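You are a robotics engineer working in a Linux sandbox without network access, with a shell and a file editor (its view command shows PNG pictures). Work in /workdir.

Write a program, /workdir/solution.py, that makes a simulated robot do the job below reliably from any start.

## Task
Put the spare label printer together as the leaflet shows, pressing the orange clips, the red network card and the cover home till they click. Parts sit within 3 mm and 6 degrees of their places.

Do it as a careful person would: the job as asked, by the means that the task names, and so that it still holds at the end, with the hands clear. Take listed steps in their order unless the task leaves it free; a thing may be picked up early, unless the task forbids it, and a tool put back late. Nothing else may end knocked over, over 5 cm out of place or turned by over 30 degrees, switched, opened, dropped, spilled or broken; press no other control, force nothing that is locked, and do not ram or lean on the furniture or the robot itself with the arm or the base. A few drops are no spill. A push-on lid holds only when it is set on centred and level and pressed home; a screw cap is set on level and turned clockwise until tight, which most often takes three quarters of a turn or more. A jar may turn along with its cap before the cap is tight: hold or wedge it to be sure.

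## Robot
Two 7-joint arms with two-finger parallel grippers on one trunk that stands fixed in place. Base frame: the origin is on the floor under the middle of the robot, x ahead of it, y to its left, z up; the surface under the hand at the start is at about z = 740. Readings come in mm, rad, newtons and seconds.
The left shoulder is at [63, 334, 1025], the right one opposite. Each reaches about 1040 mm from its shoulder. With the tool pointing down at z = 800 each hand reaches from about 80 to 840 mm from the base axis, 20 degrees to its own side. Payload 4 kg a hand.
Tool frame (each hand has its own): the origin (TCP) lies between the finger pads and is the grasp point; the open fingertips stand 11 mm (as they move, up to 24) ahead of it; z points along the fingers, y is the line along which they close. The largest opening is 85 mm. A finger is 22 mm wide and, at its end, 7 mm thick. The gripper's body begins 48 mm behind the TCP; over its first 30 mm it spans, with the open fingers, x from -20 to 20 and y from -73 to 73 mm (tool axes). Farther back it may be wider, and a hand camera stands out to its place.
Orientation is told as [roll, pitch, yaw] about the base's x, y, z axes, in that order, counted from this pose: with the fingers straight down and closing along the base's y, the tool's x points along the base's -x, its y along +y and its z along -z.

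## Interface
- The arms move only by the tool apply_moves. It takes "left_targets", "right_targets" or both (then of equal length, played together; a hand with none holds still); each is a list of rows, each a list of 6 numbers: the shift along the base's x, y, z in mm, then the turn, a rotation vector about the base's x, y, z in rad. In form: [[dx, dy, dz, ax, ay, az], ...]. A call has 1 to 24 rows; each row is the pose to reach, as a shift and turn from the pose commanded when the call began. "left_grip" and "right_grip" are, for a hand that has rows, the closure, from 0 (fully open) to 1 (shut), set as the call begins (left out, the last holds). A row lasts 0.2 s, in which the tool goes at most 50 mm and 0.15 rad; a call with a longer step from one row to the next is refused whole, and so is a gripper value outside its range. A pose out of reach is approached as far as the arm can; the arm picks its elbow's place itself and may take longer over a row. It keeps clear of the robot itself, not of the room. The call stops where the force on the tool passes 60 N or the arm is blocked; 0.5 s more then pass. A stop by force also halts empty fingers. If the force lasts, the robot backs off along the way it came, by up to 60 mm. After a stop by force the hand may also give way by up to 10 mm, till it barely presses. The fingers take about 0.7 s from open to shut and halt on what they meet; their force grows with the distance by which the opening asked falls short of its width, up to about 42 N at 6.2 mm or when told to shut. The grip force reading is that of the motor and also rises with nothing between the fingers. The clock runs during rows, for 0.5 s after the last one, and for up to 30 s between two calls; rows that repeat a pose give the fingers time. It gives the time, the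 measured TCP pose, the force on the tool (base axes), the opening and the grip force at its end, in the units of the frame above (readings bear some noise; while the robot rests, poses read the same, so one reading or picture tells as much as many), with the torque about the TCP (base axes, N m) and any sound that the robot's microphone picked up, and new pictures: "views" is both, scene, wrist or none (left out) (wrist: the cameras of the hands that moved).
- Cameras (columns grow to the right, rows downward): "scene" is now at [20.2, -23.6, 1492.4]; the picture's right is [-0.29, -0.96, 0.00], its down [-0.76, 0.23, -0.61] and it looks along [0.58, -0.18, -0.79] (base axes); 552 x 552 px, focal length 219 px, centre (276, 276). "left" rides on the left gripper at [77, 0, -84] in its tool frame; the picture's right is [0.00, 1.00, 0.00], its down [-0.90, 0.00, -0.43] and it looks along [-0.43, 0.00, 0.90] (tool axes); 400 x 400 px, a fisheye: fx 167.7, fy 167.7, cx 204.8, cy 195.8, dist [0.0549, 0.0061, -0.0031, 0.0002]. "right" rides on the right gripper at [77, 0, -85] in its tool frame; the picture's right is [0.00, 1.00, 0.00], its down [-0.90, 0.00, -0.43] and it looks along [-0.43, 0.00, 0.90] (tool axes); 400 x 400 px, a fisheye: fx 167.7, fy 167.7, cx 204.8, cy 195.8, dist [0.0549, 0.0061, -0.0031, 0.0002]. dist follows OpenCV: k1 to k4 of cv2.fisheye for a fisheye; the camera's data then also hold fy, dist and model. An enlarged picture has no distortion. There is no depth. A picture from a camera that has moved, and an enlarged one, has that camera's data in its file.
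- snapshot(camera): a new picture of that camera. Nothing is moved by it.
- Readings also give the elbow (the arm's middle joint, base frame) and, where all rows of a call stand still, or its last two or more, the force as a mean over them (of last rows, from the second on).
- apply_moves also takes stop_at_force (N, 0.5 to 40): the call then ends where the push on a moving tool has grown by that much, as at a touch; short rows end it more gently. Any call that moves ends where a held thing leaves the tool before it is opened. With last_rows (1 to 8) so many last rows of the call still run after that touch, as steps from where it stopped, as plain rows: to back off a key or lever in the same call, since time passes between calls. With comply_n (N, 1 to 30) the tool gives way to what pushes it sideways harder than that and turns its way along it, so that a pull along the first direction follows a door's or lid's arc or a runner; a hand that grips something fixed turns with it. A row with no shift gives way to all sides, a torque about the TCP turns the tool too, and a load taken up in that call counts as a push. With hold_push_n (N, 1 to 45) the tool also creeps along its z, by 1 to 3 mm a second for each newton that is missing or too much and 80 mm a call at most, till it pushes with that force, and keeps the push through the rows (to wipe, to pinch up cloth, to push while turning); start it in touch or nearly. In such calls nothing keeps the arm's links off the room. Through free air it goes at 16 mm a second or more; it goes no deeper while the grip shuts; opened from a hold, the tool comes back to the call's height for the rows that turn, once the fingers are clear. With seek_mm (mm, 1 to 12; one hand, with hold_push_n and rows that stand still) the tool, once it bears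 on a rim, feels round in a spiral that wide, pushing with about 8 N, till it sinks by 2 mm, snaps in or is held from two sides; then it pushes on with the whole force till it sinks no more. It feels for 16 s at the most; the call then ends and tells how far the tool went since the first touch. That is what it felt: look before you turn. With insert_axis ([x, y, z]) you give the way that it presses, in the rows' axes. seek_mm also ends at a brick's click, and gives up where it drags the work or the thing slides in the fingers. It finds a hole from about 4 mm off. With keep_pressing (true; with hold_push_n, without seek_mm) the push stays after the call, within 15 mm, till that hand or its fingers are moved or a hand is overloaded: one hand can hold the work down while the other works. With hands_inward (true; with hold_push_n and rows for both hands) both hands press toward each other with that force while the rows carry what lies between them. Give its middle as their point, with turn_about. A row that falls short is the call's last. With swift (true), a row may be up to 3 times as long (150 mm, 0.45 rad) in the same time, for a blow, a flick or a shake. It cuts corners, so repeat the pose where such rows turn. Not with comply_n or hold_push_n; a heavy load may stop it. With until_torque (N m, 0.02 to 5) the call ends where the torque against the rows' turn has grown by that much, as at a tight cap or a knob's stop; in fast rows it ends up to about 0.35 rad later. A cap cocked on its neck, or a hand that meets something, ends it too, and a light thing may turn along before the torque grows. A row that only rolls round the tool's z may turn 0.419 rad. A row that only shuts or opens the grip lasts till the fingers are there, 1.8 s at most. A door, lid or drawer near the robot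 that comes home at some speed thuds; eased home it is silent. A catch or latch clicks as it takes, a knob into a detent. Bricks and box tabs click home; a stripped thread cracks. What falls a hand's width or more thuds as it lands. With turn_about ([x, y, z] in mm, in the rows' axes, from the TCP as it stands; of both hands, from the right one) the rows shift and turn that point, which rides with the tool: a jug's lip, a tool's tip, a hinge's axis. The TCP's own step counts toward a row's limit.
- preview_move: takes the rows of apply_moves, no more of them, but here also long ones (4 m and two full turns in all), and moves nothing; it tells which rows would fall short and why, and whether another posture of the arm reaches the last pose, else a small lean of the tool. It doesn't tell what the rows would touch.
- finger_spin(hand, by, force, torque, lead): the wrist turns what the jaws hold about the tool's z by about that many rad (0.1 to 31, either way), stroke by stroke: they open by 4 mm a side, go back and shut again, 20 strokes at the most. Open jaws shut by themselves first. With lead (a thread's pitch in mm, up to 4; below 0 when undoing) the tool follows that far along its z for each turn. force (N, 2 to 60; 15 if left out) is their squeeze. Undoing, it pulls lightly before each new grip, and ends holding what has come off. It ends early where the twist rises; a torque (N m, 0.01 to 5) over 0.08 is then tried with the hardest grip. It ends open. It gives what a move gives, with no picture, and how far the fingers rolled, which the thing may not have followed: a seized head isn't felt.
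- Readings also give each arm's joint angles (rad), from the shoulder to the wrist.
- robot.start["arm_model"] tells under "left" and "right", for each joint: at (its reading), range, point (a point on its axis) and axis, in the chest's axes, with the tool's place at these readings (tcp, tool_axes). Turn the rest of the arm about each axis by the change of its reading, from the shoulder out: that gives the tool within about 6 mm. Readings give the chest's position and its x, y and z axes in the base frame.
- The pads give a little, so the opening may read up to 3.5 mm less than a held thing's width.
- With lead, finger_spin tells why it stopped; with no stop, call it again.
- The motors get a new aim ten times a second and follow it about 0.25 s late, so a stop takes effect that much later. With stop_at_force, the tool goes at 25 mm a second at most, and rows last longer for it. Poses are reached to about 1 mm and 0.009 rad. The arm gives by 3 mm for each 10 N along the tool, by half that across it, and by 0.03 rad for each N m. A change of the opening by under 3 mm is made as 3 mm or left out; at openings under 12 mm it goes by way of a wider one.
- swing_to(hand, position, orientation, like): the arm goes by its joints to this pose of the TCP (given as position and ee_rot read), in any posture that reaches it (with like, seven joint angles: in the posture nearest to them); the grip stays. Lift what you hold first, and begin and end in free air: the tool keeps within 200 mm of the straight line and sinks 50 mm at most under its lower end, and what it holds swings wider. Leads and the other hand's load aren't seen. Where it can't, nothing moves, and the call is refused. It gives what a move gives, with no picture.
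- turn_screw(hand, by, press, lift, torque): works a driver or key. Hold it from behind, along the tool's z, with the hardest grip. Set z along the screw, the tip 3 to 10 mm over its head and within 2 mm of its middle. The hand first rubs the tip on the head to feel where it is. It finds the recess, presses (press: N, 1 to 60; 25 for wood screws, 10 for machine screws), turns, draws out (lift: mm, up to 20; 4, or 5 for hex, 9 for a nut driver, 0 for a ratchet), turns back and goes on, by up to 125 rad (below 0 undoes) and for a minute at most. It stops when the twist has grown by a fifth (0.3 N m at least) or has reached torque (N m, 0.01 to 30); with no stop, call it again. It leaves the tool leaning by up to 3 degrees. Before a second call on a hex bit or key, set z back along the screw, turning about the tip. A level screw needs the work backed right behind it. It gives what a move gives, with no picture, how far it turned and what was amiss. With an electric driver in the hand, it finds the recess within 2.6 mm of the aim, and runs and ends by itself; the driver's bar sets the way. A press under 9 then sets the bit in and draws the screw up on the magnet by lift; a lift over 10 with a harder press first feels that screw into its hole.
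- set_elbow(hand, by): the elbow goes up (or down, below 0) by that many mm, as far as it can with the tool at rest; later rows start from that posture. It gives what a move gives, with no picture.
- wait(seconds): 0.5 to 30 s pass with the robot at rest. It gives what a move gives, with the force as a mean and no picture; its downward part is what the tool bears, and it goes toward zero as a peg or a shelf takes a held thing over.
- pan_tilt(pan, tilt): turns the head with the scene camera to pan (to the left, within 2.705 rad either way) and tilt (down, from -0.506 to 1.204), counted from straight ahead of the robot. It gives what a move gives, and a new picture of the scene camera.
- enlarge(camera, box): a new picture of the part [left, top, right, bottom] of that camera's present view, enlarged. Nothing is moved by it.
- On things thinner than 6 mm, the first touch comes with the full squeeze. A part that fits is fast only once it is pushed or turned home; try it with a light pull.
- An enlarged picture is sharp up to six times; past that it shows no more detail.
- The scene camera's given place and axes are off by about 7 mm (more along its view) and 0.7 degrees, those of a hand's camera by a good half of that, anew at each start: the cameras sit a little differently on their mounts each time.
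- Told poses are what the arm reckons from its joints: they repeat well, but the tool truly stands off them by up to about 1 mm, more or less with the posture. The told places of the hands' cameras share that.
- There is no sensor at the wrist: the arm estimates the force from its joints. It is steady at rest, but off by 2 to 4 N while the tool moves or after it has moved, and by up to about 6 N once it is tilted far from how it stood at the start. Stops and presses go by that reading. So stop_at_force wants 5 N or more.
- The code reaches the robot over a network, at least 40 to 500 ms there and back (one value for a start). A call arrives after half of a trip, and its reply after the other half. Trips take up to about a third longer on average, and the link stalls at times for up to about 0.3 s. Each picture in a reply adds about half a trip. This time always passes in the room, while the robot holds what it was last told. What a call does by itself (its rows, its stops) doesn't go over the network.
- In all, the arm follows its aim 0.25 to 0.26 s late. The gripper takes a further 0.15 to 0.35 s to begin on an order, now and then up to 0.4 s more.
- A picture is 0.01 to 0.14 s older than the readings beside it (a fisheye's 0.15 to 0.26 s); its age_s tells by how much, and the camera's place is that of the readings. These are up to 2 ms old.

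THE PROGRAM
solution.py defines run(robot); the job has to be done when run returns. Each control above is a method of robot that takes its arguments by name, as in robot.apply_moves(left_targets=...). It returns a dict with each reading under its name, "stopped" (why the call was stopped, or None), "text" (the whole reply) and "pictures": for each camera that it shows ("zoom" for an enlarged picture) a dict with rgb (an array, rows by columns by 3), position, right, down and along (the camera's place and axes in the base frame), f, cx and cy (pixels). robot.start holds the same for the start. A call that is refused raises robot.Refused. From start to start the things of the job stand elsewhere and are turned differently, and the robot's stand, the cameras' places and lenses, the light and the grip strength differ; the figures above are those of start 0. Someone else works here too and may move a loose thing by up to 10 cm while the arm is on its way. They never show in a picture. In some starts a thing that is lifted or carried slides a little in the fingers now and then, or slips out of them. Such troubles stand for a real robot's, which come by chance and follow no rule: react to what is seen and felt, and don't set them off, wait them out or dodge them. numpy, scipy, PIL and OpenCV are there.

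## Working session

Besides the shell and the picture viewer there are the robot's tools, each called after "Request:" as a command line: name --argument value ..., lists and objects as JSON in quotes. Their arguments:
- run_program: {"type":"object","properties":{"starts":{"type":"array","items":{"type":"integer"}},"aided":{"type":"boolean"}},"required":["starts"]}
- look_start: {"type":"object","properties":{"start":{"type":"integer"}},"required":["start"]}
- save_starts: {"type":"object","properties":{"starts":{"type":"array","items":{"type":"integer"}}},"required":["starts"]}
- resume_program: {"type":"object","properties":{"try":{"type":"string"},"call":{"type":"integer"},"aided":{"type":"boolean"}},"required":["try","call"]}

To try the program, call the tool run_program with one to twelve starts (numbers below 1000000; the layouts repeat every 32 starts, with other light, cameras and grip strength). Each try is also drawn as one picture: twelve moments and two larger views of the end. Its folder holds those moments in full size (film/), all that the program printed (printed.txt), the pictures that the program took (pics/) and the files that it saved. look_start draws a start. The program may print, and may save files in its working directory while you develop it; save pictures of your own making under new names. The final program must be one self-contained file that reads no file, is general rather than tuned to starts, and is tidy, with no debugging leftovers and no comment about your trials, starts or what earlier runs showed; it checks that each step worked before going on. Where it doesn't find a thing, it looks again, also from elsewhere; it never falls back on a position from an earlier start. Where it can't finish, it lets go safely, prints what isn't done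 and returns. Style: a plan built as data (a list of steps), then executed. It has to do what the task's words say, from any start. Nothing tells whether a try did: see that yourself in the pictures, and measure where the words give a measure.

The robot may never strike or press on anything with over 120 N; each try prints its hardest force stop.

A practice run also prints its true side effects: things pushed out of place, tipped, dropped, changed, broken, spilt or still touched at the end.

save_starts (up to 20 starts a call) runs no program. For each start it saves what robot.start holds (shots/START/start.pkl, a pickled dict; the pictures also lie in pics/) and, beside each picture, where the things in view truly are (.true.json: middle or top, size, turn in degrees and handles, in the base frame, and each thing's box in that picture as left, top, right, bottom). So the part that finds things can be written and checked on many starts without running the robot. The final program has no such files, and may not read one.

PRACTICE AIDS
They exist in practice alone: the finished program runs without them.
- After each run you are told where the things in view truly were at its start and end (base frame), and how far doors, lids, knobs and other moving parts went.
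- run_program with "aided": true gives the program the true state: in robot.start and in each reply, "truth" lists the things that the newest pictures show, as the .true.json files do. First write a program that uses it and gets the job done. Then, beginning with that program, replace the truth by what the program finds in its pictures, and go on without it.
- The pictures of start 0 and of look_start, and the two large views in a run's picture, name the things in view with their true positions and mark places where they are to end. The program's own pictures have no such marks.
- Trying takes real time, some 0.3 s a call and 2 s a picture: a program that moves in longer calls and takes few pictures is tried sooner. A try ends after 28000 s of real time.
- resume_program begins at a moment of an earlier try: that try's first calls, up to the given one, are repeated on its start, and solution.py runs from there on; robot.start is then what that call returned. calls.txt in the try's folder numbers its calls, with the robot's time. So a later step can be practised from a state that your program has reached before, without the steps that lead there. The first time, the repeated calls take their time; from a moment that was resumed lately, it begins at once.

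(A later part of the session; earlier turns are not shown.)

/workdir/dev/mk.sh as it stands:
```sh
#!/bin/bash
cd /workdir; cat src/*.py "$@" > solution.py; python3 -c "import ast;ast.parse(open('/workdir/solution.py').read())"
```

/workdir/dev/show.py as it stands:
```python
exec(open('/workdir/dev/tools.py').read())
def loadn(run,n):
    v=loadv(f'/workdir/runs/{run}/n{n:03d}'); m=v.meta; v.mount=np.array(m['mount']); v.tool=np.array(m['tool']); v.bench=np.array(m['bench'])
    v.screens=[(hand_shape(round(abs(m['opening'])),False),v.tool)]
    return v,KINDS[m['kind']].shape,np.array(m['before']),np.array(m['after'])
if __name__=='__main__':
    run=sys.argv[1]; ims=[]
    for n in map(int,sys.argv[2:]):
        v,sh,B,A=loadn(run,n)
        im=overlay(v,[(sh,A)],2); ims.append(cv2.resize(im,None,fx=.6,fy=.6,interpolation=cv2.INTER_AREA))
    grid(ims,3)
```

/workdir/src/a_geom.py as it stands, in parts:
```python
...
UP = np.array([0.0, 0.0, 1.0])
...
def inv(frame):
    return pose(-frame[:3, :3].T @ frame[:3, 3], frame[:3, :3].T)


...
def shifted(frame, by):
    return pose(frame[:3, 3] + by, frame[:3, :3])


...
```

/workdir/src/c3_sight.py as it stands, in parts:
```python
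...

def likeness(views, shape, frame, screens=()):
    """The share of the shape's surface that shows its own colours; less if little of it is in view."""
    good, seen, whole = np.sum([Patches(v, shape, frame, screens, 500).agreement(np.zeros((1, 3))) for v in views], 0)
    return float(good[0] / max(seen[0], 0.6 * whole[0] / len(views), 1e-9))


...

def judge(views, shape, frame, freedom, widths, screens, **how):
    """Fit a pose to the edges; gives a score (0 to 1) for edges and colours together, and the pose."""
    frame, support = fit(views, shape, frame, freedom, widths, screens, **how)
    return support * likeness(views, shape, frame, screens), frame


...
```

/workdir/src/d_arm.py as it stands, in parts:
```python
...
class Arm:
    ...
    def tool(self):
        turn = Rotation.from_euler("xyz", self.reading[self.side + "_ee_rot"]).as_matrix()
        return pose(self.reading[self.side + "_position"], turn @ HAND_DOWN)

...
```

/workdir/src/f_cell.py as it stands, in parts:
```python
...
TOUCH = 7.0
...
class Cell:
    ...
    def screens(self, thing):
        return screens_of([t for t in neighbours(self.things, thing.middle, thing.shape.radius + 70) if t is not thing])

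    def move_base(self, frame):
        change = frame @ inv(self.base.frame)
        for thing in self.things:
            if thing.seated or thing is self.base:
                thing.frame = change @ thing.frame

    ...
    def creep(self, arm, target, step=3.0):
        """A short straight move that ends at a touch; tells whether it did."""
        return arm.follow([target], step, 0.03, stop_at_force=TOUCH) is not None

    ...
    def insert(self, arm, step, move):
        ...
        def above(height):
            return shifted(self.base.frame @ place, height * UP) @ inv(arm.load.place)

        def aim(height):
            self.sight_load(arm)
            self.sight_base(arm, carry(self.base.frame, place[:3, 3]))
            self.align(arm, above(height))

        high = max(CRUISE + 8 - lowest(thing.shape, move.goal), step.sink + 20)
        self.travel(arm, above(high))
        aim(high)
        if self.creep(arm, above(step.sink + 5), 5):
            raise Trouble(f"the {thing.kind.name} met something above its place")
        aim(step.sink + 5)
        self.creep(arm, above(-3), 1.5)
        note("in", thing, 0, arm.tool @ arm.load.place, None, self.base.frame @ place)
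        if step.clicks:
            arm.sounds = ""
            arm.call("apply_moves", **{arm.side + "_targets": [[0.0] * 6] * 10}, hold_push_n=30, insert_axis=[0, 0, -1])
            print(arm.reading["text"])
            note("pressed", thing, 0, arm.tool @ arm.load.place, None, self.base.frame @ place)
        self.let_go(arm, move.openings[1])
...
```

```bash
cd /workdir; grep -v "sight\| base base" runs/016_start1/log.txt | cut -c1-200 | head -130
```

```text
    1 calibrate base 0.64 d [4.5, 0.3, 0.0] a [-0.0, 0.0, 0.0]
      find leaflet [0.69]
      find board [0.45]
      find cover [0.62]
      find roll [0.71]
      find guide [0.7, 0.69]
      find card [0.73]
      find head [0.54]
      find clip [0.66, 0.55]
      find roller [0.57, 0.11]
      find battery [0.46, 0.05]
      find bar [0.44, 0.12, 0.04]
      survey: [] 14 20104
platen roller direct right 3.9 16.0 (34, 26)
    4 load 0.70 0.72 roller 0.70 d [-0.1, -0.0, 0.0] a [-0.0, -0.2, -0.1]
    5 load 0.74 0.74 roller 0.74 d [-0.1, -0.0, 0.0] a [-0.0, 0.1, 0.0]
    7 load 0.68 0.69 roller 0.68 d [0.0, 0.1, 0.0] a [-0.0, -0.0, -0.1]
    9 in roller 0.00 d [0.3, -0.0, -0.4] a [0.1, -0.1, 0.3]
   10 round base 0.60 d [0.2, 0.0, -0.1] a [-0.0, 0.0, 0.0]
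   11 check roller 0.58 d [0.3, -0.0, 0.8] a [-0.2, -0.4, 0.3]
left clip direct right 2.5 29.0 (47, 39)
   14 load 0.77 0.82 clip 0.77 d [-0.1, 0.0, 0.0] a [-0.0, 0.1, 0.0]
   15 load 0.79 0.82 clip 0.79 d [0.0, 0.0, 0.0] a [-0.0, -0.1, 0.1]
   17 load 0.83 0.84 clip 0.83 d [0.0, 0.0, 0.0] a [-0.0, -0.1, -0.0]
   19 in clip 0.00 d [-0.2, -0.5, -0.3] a [-0.2, -0.1, 0.3]
   20 pressed snap clip 0.00 d [0.1, -0.0, -1.6] a [-0.3, 0.0, 0.2]
   21 round base 0.62 d [0.1, -0.2, 0.0] a [-0.0, 0.0, -0.1]
   22 check clip 0.59 d [-0.2, -0.1, -0.1] a [-2.8, 1.4, -0.4]
right clip direct right 2.3 20.0 (38, 30)
   25 load 0.55 0.56 clip 0.55 d [0.2, -0.1, 0.0] a [0.0, -0.1, -0.1]
   26 load 0.66 0.65 clip 0.66 d [-0.0, 0.3, -0.0] a [0.0, -0.1, -0.2]
   28 load 0.67 0.67 clip 0.67 d [0.0, -0.1, -0.0] a [0.0, -0.0, -0.2]
   30 in clip 0.00 d [0.0, -0.3, 0.6] a [0.0, 0.0, -0.2]
   31 pressed snap clip 0.00 d [-0.2, -0.0, -0.9] a [-0.1, -0.1, -0.1]
   32 round base 0.62 d [0.1, 0.1, 0.0] a [-0.0, 0.0, -0.0]
   33 check clip 0.61 d [0.4, -0.1, -0.2] a [-1.9, -0.1, -0.5]
print head direct right 3.1 16.0 (34, 26)
   36 load 0.48 0.54 head 0.48 d [-0.2, -0.0, 0.1] a [0.0, 0.1, 0.1]
   37 load 0.68 0.72 head 0.68 d [0.2, -0.1, 0.0] a [0.0, 0.0, 0.0]
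   39 load 0.69 0.72 head 0.69 d [-0.0, -0.2, 0.0] a [-0.0, 0.1, 0.0]
   41 in head 0.00 d [-0.4, 0.2, 0.2] a [0.5, 0.0, 0.3]
   42 round base 0.64 d [0.0, -0.1, -0.1] a [0.0, -0.0, 0.0]
   43 check head 0.63 d [-0.3, -0.1, 0.3] a [2.1, -0.1, 0.4]
peel bar direct right 2.0 10.0 (28, 20)
   46 load 0.75 0.76 bar 0.75 d [0.2, 0.2, 0.0] a [-0.0, 0.2, 0.1]
   47 load 0.82 0.82 bar 0.82 d [-0.2, -0.2, 0.0] a [-0.0, 0.3, -0.0]
   49 load 0.78 0.79 bar 0.78 d [0.2, 0.1, 0.0] a [-0.0, 0.3, 0.1]
   51 in bar 0.00 d [0.2, 0.3, -0.3] a [-0.2, -0.4, -0.2]
   52 round base 0.63 d [0.1, -0.0, -0.2] a [0.0, 0.0, -0.1]
   53 check bar 0.71 d [1.5, 0.4, 0.5] a [-0.7, -0.4, 0.1]
label roll direct right 2.1 52.0 (70, 62)
   56 load 0.71 0.71 roll 0.71 d [-0.1, -0.2, -0.0] a [-0.0, -0.1, -0.1]
   57 load 0.80 0.80 roll 0.80 d [-0.1, 0.2, 0.0] a [-0.0, -0.1, -0.0]
   59 load 0.73 0.73 roll 0.73 d [0.1, -0.2, 0.0] a [-0.0, -0.0, -0.0]
   61 in roll 0.00 d [0.0, -0.5, -0.2] a [-0.3, -0.0, -0.0]
   62 round base 0.64 d [-0.2, 0.2, 0.0] a [-0.0, 0.0, -0.0]
   63 check roll 0.73 d [-0.2, -0.3, 0.7] a [2.3, 0.0, 0.0]
left guide direct right 5.9 60.0 (78, 65)
   66 load 0.89 0.91 guide 0.89 d [-0.2, -0.0, 0.1] a [0.0, -0.7, -0.0]
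   67 load 0.85 0.87 guide 0.85 d [-0.0, -0.1, 0.0] a [0.0, -0.2, 0.0]
   69 load 0.19 0.29 guide 0.29 d [-14.5, 0.0, 0.8] a [-0.0, -34.2, -0.1]
left guide: the guide is not seen in the fingers
   70 down guide 0.00 d [0.7, 0.8, 0.4] a [0.1, 0.3, 0.0]
   71 calibrate base 0.63 d [0.3, -0.3, -0.0] a [0.0, 0.0, -0.0]
      find guide [0.71, 0.69]
      survey: [('guide', [647, 88, 767], [-0.0, 0.0, 1.0]), ('guide', [410, -40, 767], [-0.0, -0.0, 1.0])] 14 20016
left guide direct right 6.8 60.0 (78, 65)
   74 load 0.94 0.94 guide 0.94 d [0.1, 0.2, 0.0] a [-0.0, -0.6, -0.1]
   75 load 0.89 0.89 guide 0.89 d [0.0, -0.1, 0.0] a [0.0, -0.1, -0.0]
   77 load 0.19 0.29 guide 0.29 d [-17.2, 0.2, 4.4] a [-0.1, -34.0, -0.1]
left guide: the guide is not seen in the fingers
   78 down guide 0.00 d [1.0, -0.3, 0.4] a [-0.0, -0.1, 0.0]
   79 calibrate base 0.64 d [-0.1, -0.0, -0.0] a [0.0, 0.0, -0.1]
      find guide [0.7, 0.62]
      survey: [('guide', [410, -40, 767], [-0.0, -0.0, 1.0]), ('guide', [410, -670, 767], [-0.0, 0.0, 1.0])] 14 21508
left guide direct right 5.9 60.0 (78, 65)
   82 load 0.86 0.86 guide 0.86 d [-0.3, -0.1, 0.0] a [0.0, -0.7, 0.2]
   83 load 0.84 0.85 guide 0.84 d [0.1, 0.0, 0.0] a [-0.0, -0.0, 0.1]
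   85 load 0.20 0.31 guide 0.31 d [-16.0, -0.1, 2.5] a [0.0, -34.4, -0.0]
left guide: the guide has shifted too far in the fingers
   87 down guide 0.00 d [-0.2, -0.5, -5.8] a [0.2, -0.0, -0.1]
   88 calibrate base 0.64 d [0.2, -0.2, -0.0] a [0.0, 0.0, 0.0]
      find guide [0.62, 0.11]
      find guide [0.69, 0.62, 0.11]
      survey: [('guide', [400, -24, 745], [-0.97, -0.0, -0.23]), ('guide', [410, -670, 767], [-0.0, -0.0, 1.0])] 14 20395
left guide direct right 6.0 60.0 (78, 65)
   91 load 0.93 0.95 guide 0.93 d [0.4, -0.2, 0.0] a [0.0, -0.8, 0.1]
   92 load 0.88 0.88 guide 0.88 d [0.3, 0.1, 0.0] a [0.0, -0.0, 0.1]
   94 load 0.19 0.29 guide 0.29 d [-12.3, -0.0, -4.1] a [0.0, -27.8, -0.0]
left guide: the guide is not seen in the fingers
   95 down guide 0.00 d [0.4, -0.2, 0.4] a [-0.0, -0.2, -0.2]
   96 calibrate base 0.64 d [-0.1, -0.0, -0.0] a [0.0, 0.0, -0.0]
      find guide [0.62, 0.12]
      find guide [0.7, 0.62, 0.12]
      survey: [('guide', [400, -24, 745], [-0.97, -0.0, -0.23]), ('guide', [410, -670, 767], [-0.0, -0.0, 1.0])] 14 22250
left guide direct right 6.1 60.0 (78, 65)
   99 load 0.82 0.82 guide 0.82 d [-1.2, -0.1, -0.0] a [0.0, -0.2, -0.1]
  100 load 0.80 0.80 guide 0.80 d [-0.2, 0.1, -0.0] a [-0.0, 0.1, 0.0]
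  102 load 0.72 0.72 guide 0.72 d [0.1, 0.2, -0.0] a [0.0, 0.0, -0.2]
  104 in guide 0.00 d [0.4, -0.8, 9.8] a [-0.5, 0.2, 0.2]
  105 load 0.72 0.72 guide 0.72 d [0.2, -0.2, -0.0] a [0.0, 0.1, 0.1]
left guide: the printer is not where it was
  107 down guide 0.00 d [-0.1, -0.3, -0.1] a [-0.2, -0.1, -0.3]
  108 calibrate base 0.20 d [1.3, -1.6, 0.0] a [0.0, 0.0, -1.2]
      survey: [('guide', [400, -24, 745], [-0.97, -0.0, -0.23]), ('guide', [410, -670, 767], [0.0, 0.0, 1.0])] 14 22250
left guide: the printer's base does not fit its pictures
  109 calibrate base 0.15 d [3.6, -7.2, 0.0] a [-0.0, 0.0, 0.4]
      survey: [('guide', [400, -24, 745], [-0.97, -0.0, -0.23]), ('guide', [410, -670, 767], [0.0, 0.0, 1.0])] 14 22250
left guide: the printer's base does not fit its pictures
  110 calibrate base 0.13 d [-3.9, 9.2, -0.0] a [0.0, 0.0, 2.1]
      survey: [('guide', [400, -24, 745], [-0.97, -0.0, -0.23]), ('guide', [410, -670, 767], [0.0, 0.0, 1.0])] 14 22250
left guide: the printer's base does not fit its pictures
  111 calibrate base 0.13 d [-0.6, -1.6, -0.0] a [-0.0, -0.0, -0.3]
      survey: [('guide', [400, -24, 745], [-0.97, -0.0, -0.23]), ('guide', [410, -670, 767], [0.0, 0.0, 1.0])] 14 22250
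left guide: the printer's base does not fit its pictures
  112 calibrate base 0.20 d [6.4, -24.4, -0.0] a [-0.0, 0.0, 0.7]
      survey: [('guide', [400, -24, 745], [-0.97, -0.0, -0.23]), ('guide', [410, -670, 767], [0.0, 0.0, 1.0])] 14 22250
left guide: the printer's base does not fit its pictures
  113 calibrate base 0.19 d [-0.8, 3.8, 0.0] a [-0.0, 0.0, 0.1]
      survey: [('guide', [400, -24, 745], [-0.97, -0.0, -0.23]), ('guide', [410, -670, 767], [0.0, 0.0, 1.0])] 14 22250
left guide: the printer's base does not fit its pictures
  114 calibrate base 0.09 d [-1.6, 4.7, 0.0] a [0.0, -0.0, -0.1]
      survey: [('guide', [400, -24, 745], [-0.97, -0.0, -0.23]), ('guide', [410, -670, 767], [0.0, 0.0, 1.0])] 14 22250
left guide: the printer's base does not fit its pictures
Not done: left guide, right guide, network card, battery, cover
```

View /workdir/runs/016_start1/film.png

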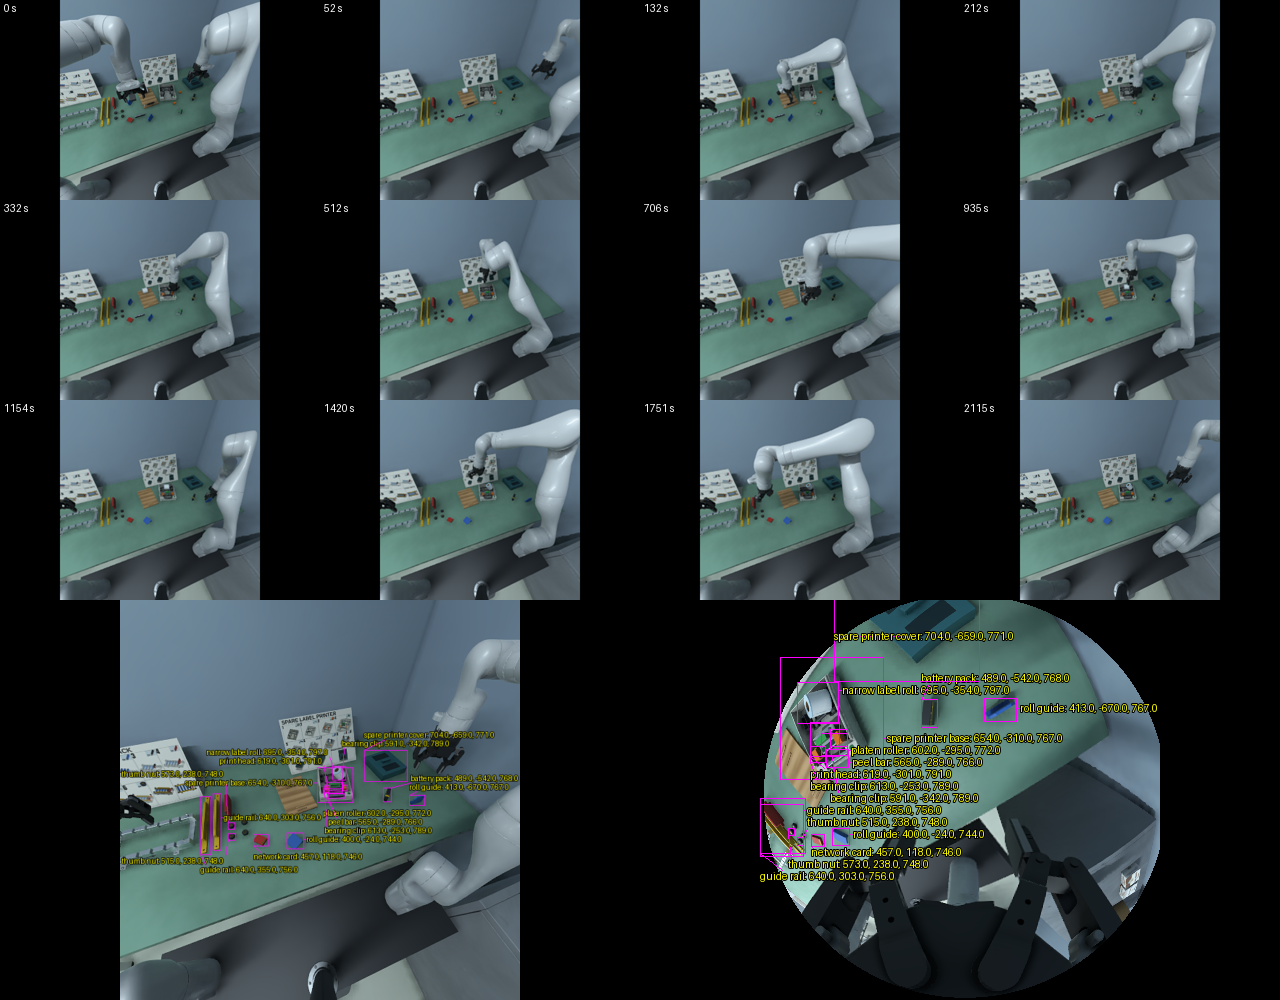

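```bash
cd /workdir; export OMP_NUM_THREADS=1 OPENBLAS_NUM_THREADS=1; grep -E "^ +(6[4-9]|9[7-9]|10[0-7]) " runs/016_start1/log.txt | cut -c1-160; python3 dev/show.py 016_start1 67 68 69 100 102 103 105 106
```

```text
   64 sight guide 0.66 d [-0.2, -0.4, -0.0] a [0.0, -0.0, -0.0]
   65 sight guide 0.72 d [0.3, 0.4, -0.0] a [0.0, -0.0, 0.0]
   66 load 0.89 0.91 guide 0.89 d [-0.2, -0.0, 0.1] a [0.0, -0.7, -0.0]
   67 load 0.85 0.87 guide 0.85 d [-0.0, -0.1, 0.0] a [0.0, -0.2, 0.0]
   68 base base 0.79 d [-0.4, 0.3, 0.1] a [0.0, -0.0, 0.0]
   69 load 0.19 0.29 guide 0.29 d [-14.5, 0.0, 0.8] a [-0.0, -34.2, -0.1]
   97 sight guide 0.69 d [-0.0, 0.2, -0.0] a [-0.0, 0.0, 0.1]
   98 sight guide 0.72 d [-0.4, -0.1, -0.0] a [0.0, 0.0, -0.1]
   99 load 0.82 0.82 guide 0.82 d [-1.2, -0.1, -0.0] a [0.0, -0.2, -0.1]
  100 load 0.80 0.80 guide 0.80 d [-0.2, 0.1, -0.0] a [-0.0, 0.1, 0.0]
  101 base base 0.65 d [-0.0, -0.5, -0.2] a [0.0, -0.0, -0.1]
  102 load 0.72 0.72 guide 0.72 d [0.1, 0.2, -0.0] a [0.0, 0.0, -0.2]
  103 base base 0.55 d [-0.4, -1.5, -0.0] a [0.0, 0.0, -0.3]
  104 in guide 0.00 d [0.4, -0.8, 9.8] a [-0.5, 0.2, 0.2]
  105 load 0.72 0.72 guide 0.72 d [0.2, -0.2, -0.0] a [0.0, 0.1, 0.1]
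  106 base base 0.36 d [-0.4, -0.5, 0.0] a [0.0, -0.0, -0.1]
  107 down guide 0.00 d [-0.1, -0.3, -0.1] a [-0.2, -0.1, -0.3]
```

View /tmp/m.png

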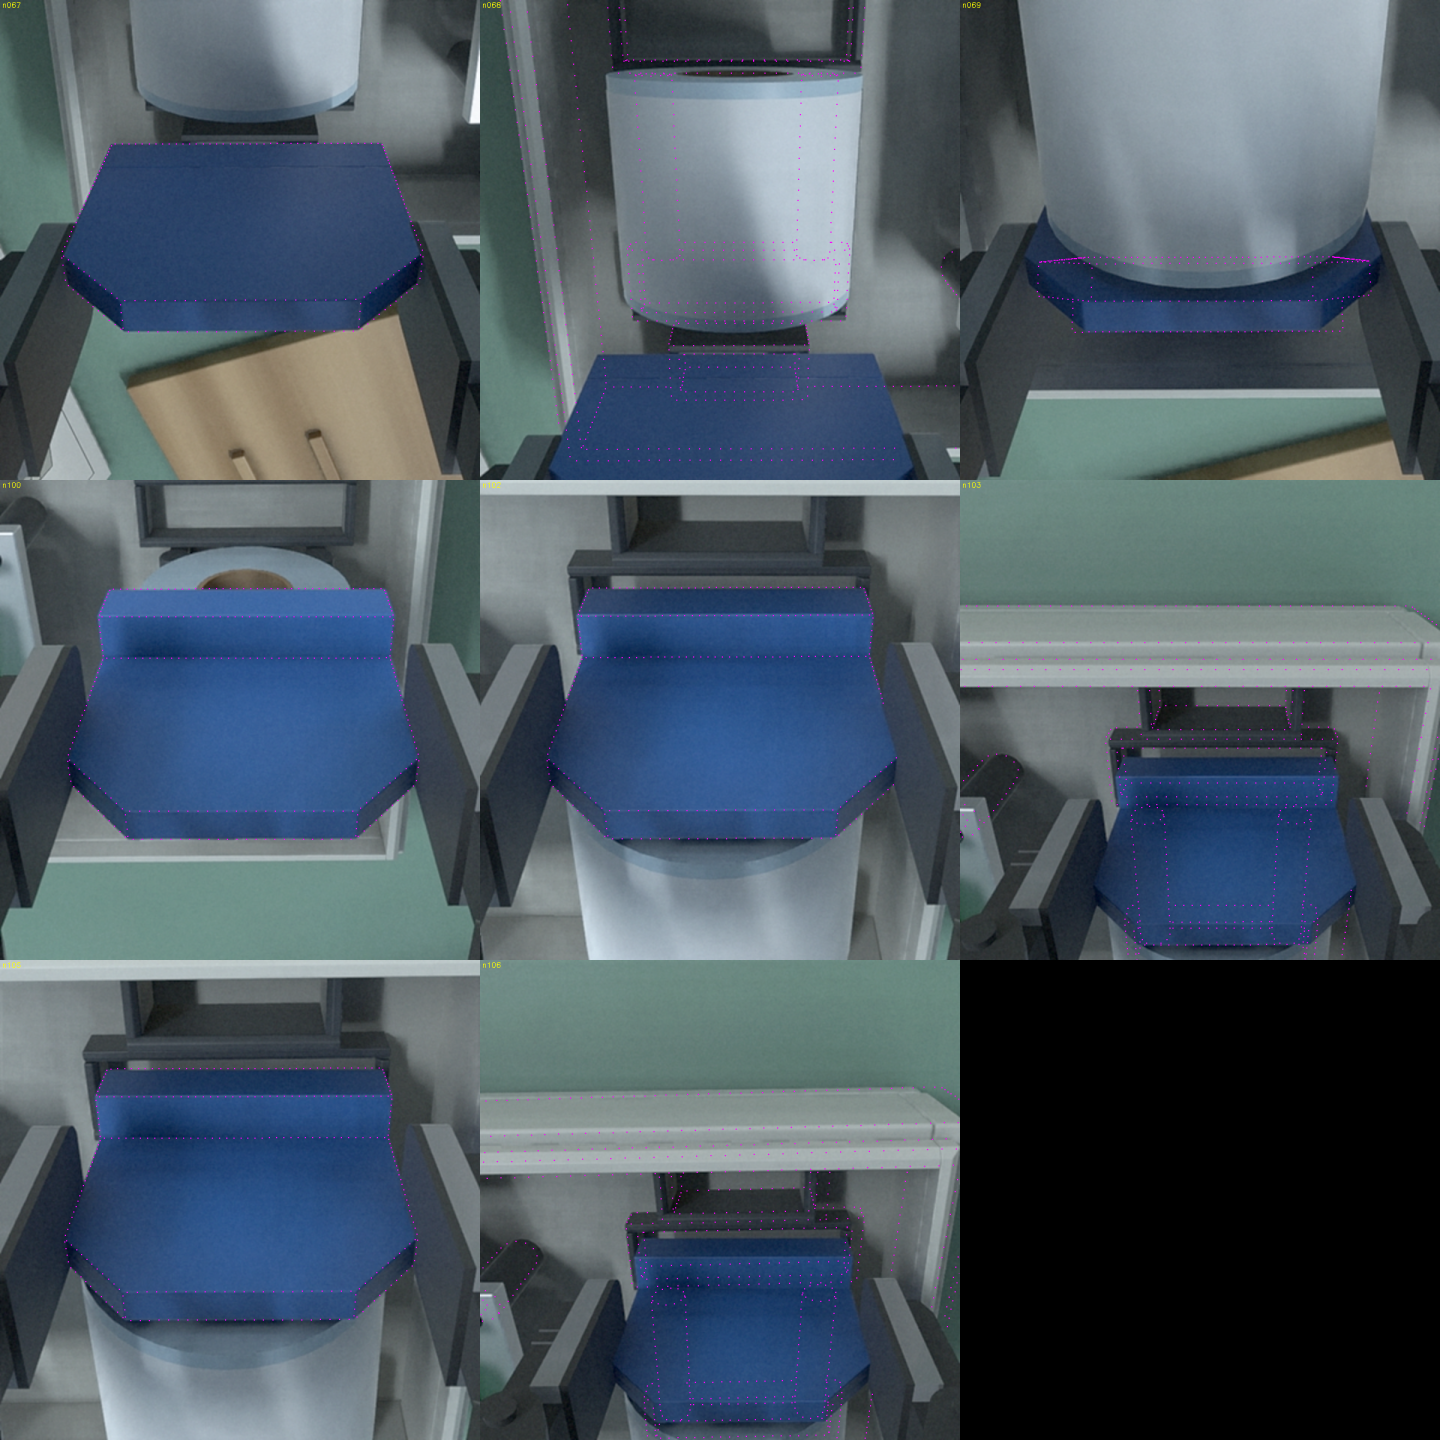

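```bash
cd /workdir; export OMP_NUM_THREADS=1 OPENBLAS_NUM_THREADS=1; python3 - <<'E'
import json,numpy as np
for n in (6,40,68,93,101,103,106):
    m=json.load(open(f'runs/016_start1/n{n:03d}.json')); print(n,m['kind'],np.linalg.det(np.array(m['before'])[:3,:3]))
p='src/f_cell.py'; s=open(p).read()
s=s.replace('''        change = frame @ inv(self.base.frame)
        for thing in self.things:
            if thing.seated or thing is self.base:
''','''        change, self.base.frame = frame @ inv(self.base.frame), frame
        for thing in self.things:
            if thing.seated:
''')
s=s.replace('''        in_hand = functools.partial(judge, [view], thing.shape, screens=(), axes=tool[:3, :3], pivot=tool[:3, 3])
''','''        in_hand = functools.partial(judge, [view], thing.shape, screens=self.screens(thing), least=0.1,
                                    axes=tool[:3, :3], pivot=tool[:3, 3])
''')
s=s.replace("slid if slid[0] > 1.15 * kept[0] else kept","slid if slid[0] > max(1.15 * kept[0], 0.4) else kept")
open(p,'w').write(s)
p='src/c3_sight.py'; s=open(p).read()
s=s.replace('''def likeness(views, shape, frame, screens=()):
    """The share of the shape's surface that shows its own colours; less if little of it is in view."""''','''def likeness(views, shape, frame, screens, least):
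    """The share of the shape's surface that shows its own colours; less if under the least share is in view."""''')
s=s.replace("0.6 * whole[0] / len(views)","least * whole[0] / len(views)").replace("widths, screens, **how):","widths, screens, least=0.6, **how):").replace("likeness(views, shape, frame, screens), frame","likeness(views, shape, frame, screens, least), frame")
open(p,'w').write(s)
p='src/g_work.py'; s=open(p).read()
s=s.replace('''        aim(high)
        for attempt in range(3):
            if self.creep(arm, above(step.sink + 5), 5, 12 if attempt else TOUCH):
''','''        for attempt in range(3):
            if attempt:
                self.creep(arm, shifted(arm.tool, (above(high) - arm.tool)[2, 3] * UP), 5, 15)
            aim(high)
            if self.creep(arm, above(step.sink + 5), 5):
''')
open(p,'w').write(s)
E
dev/mk.sh dev/note.py
```

```text
6 base 0.9999999999999996
40 base 0.9999999999726051
68 base 0.9999998202620448
93 base 0.9996069903050656
101 base 0.9964684680878794
103 base 0.9894427753723081
106 base 0.968661514437058
```

Request:
run_program --starts '[0,2]'

```text
start 0: the program ran to its end; ended at 1828 s after 1013 calls; force stops 0; side effects: none; picture: runs/017_start0/film.png
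truly, at the start (base frame, mm): spare printer base middle [616.0, -301.0, 767.0], turned -89.0 degrees; platen roller middle [529.0, -85.0, 757.0], turned -5.0 degrees; print head middle [811.0, 19.0, 751.0], turned 132.0 degrees; peel bar middle [398.0, -81.0, 754.0], turned 47.0 degrees; narrow label roll middle [703.0, -102.0, 777.0], turned -5.0 degrees; roll guide middle [661.0, 36.0, 767.0], turned -111.0 degrees; roll guide middle [685.0, 171.0, 767.0], turned -169.0 degrees; battery pack middle [392.0, -430.0, 768.0], turned 36.0 degrees; bearing clip middle [391.0, -300.0, 748.0], turned -101.0 degrees; bearing clip middle [667.0, -425.0, 748.0], turned -133.0 degrees; network card middle [537.0, 105.0, 746.0], turned 92.0 degrees; spare printer cover middle [687.0, -580.0, 771.0], turned 175.0 degrees; thumb nut middle [515.0, 178.0, 748.0], turned 90.0 degrees; thumb nut middle [573.0, 178.0, 748.0], turned 90.0 degrees; thumb nut middle [515.0, 238.0, 748.0], turned 90.0 degrees; thumb nut middle [573.0, 238.0, 748.0], turned 90.0 degrees
truly, at the end (base frame, mm): spare printer base middle [616.0, -301.0, 767.0], turned -89.0 degrees; platen roller middle [562.0, -300.0, 772.0], turned 1.0 degrees; print head middle [811.0, 19.0, 751.0], turned 132.0 degrees; peel bar middle [398.0, -81.0, 754.0], turned 47.0 degrees; narrow label roll middle [703.0, -102.0, 777.0], turned -5.0 degrees; roll guide middle [661.0, 36.0, 767.0], turned -111.0 degrees; roll guide middle [685.0, 171.0, 767.0], turned -169.0 degrees; battery pack middle [392.0, -430.0, 768.0], turned 36.0 degrees; bearing clip middle [561.0, -256.0, 789.0], turned -89.0 degrees; bearing clip middle [500.0, -517.0, 748.0], turned 0.0 degrees; network card middle [537.0, 105.0, 746.0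], turned 92.0 degrees; spare printer cover middle [687.0, -580.0, 771.0], turned 175.0 degrees; thumb nut middle [515.0, 238.0, 748.0], turned 90.0 degrees; guide rail middle [640.0, 355.0, 756.0], turned 0.0 degrees; thumb nut middle [573.0, 238.0, 748.0], turned 90.0 degrees; guide rail middle [640.0, 303.0, 756.0], turned 0.0 degrees
right clip: the clip has shifted too far in the fingers
right clip: the clip has shifted too far in the fingers
right clip: the clip is not where it was
right clip: the clip is not where it was
right clip: the clip is not where it was
right clip: the clip is not where it was
right clip: the clip has shifted too far in the fingers
Not done: right clip, print head, peel bar, label roll, left guide, right guide, network card, battery, cover [546 s real]

start 2: the program ran to its end; ended at 2109 s after 1007 calls; force stops 0; side effects: none; picture: runs/017_start2/film.png
truly, at the start (base frame, mm): spare printer base middle [602.0, -287.0, 767.0], turned -91.0 degrees; platen roller middle [516.0, -99.0, 757.0], turned 1.0 degrees; print head middle [414.0, -326.0, 751.0], turned 7.0 degrees; peel bar middle [430.0, -48.0, 754.0], turned 29.0 degrees; narrow label roll middle [691.0, -99.0, 777.0], turned 1.0 degrees; roll guide middle [376.0, 52.0, 767.0], turned -48.0 degrees; roll guide middle [819.0, -12.0, 767.0], turned -174.0 degrees; battery pack middle [756.0, -446.0, 768.0], turned 106.0 degrees; bearing clip middle [749.0, -286.0, 748.0], turned 157.0 degrees; bearing clip middle [576.0, -412.0, 748.0], turned 72.0 degrees; network card middle [726.0, 59.0, 746.0], turned 106.0 degrees; spare printer cover middle [612.0, -648.0, 771.0], turned -146.0 degrees; thumb nut middle [515.0, 178.0, 748.0],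 turned 90.0 degrees; thumb nut middle [573.0, 178.0, 748.0], turned 90.0 degrees; thumb nut middle [515.0, 238.0, 748.0], turned 90.0 degrees; parts board middle [617.0, -100.0, 746.0], turned -89.0 degrees
truly, at the end (base frame, mm): spare printer base middle [590.0, -283.0, 767.0], turned -92.0 degrees; platen roller middle [536.0, -278.0, 772.0], turned -2.0 degrees; print head middle [552.0, -282.0, 791.0], turned -92.0 degrees; peel bar middle [499.0, -279.0, 766.0], turned -93.0 degrees; narrow label roll middle [691.0, -99.0, 777.0], turned 1.0 degrees; roll guide middle [376.0, 52.0, 767.0], turned -48.0 degrees; roll guide middle [819.0, -12.0, 767.0], turned -174.0 degrees; battery pack middle [756.0, -446.0, 768.0], turned 106.0 degrees; bearing clip middle [534.0, -327.0, 789.0], turned -92.0 degrees; bearing clip middle [538.0, -235.0, 789.0], turned -92.0 degrees; network card middle [726.0, 59.0, 746.0], turned 106.0 degrees; spare printer cover middle [612.0, -648.0, 771.0], turned -146.0 degrees; thumb nut middle [515.0, 238.0, 748.0], turned 90.0 degrees; guide rail middle [640.0, 355.0, 756.0], turned 0.0 degrees; thumb nut middle [573.0, 238.0, 748.0], turned 90.0 degrees; guide rail middle [640.0, 303.0, 756.0], turned 0.0 degrees
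peel bar: the bar can't be taken where it lies
peel bar: the fingers shut to 0 mm on the bar
peel bar: the bar is not where it was
peel bar: the bar is not where it was
peel bar: the bar is not where it was
peel bar: the fingers shut to 0 mm on the bar
peel bar: the bar can't be taken where it lies
Not done: peel bar, label roll, left guide, right guide, network card, battery, cover [867 s real]
```

```bash
cd /workdir; ls; ls runs | tail -20; wc -l src/*.py dev/*.py; cat dev/mk.sh
```

```text
data
dev
pics
runs
shots
solution.py
src
start0
012_start2
012_start3
013_start10
013_start11
013_start12
013_start13
013_start14
013_start15
013_start4
013_start5
013_start6
013_start7
013_start8
013_start9
014_start2
014_start7
015_start1
016_start1
017_start0
017_start2
   201 src/a_geom.py
   109 src/b_shapes.py
   190 src/c1_view.py
    58 src/c2_kinds.py
   317 src/c3_sight.py
   155 src/d_arm.py
   178 src/e_plan.py
   218 src/f_cell.py
   259 src/g_work.py
    36 dev/basefit.py
    56 dev/common.py
    14 dev/e1.py
    34 dev/e2.py
    21 dev/e3.py
    26 dev/e4.py
    32 dev/e5.py
    28 dev/e6.py
    31 dev/e7.py
    23 dev/e8.py
     9 dev/log.py
    15 dev/mont.py
    54 dev/note.py
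    41 dev/partfit.py
    11 dev/show.py
   144 dev/tools.py
  2260 total
#!/bin/bash
cd /workdir; cat src/*.py "$@" > solution.py; python3 -c "import ast;ast.parse(open('/workdir/solution.py').read())"
```

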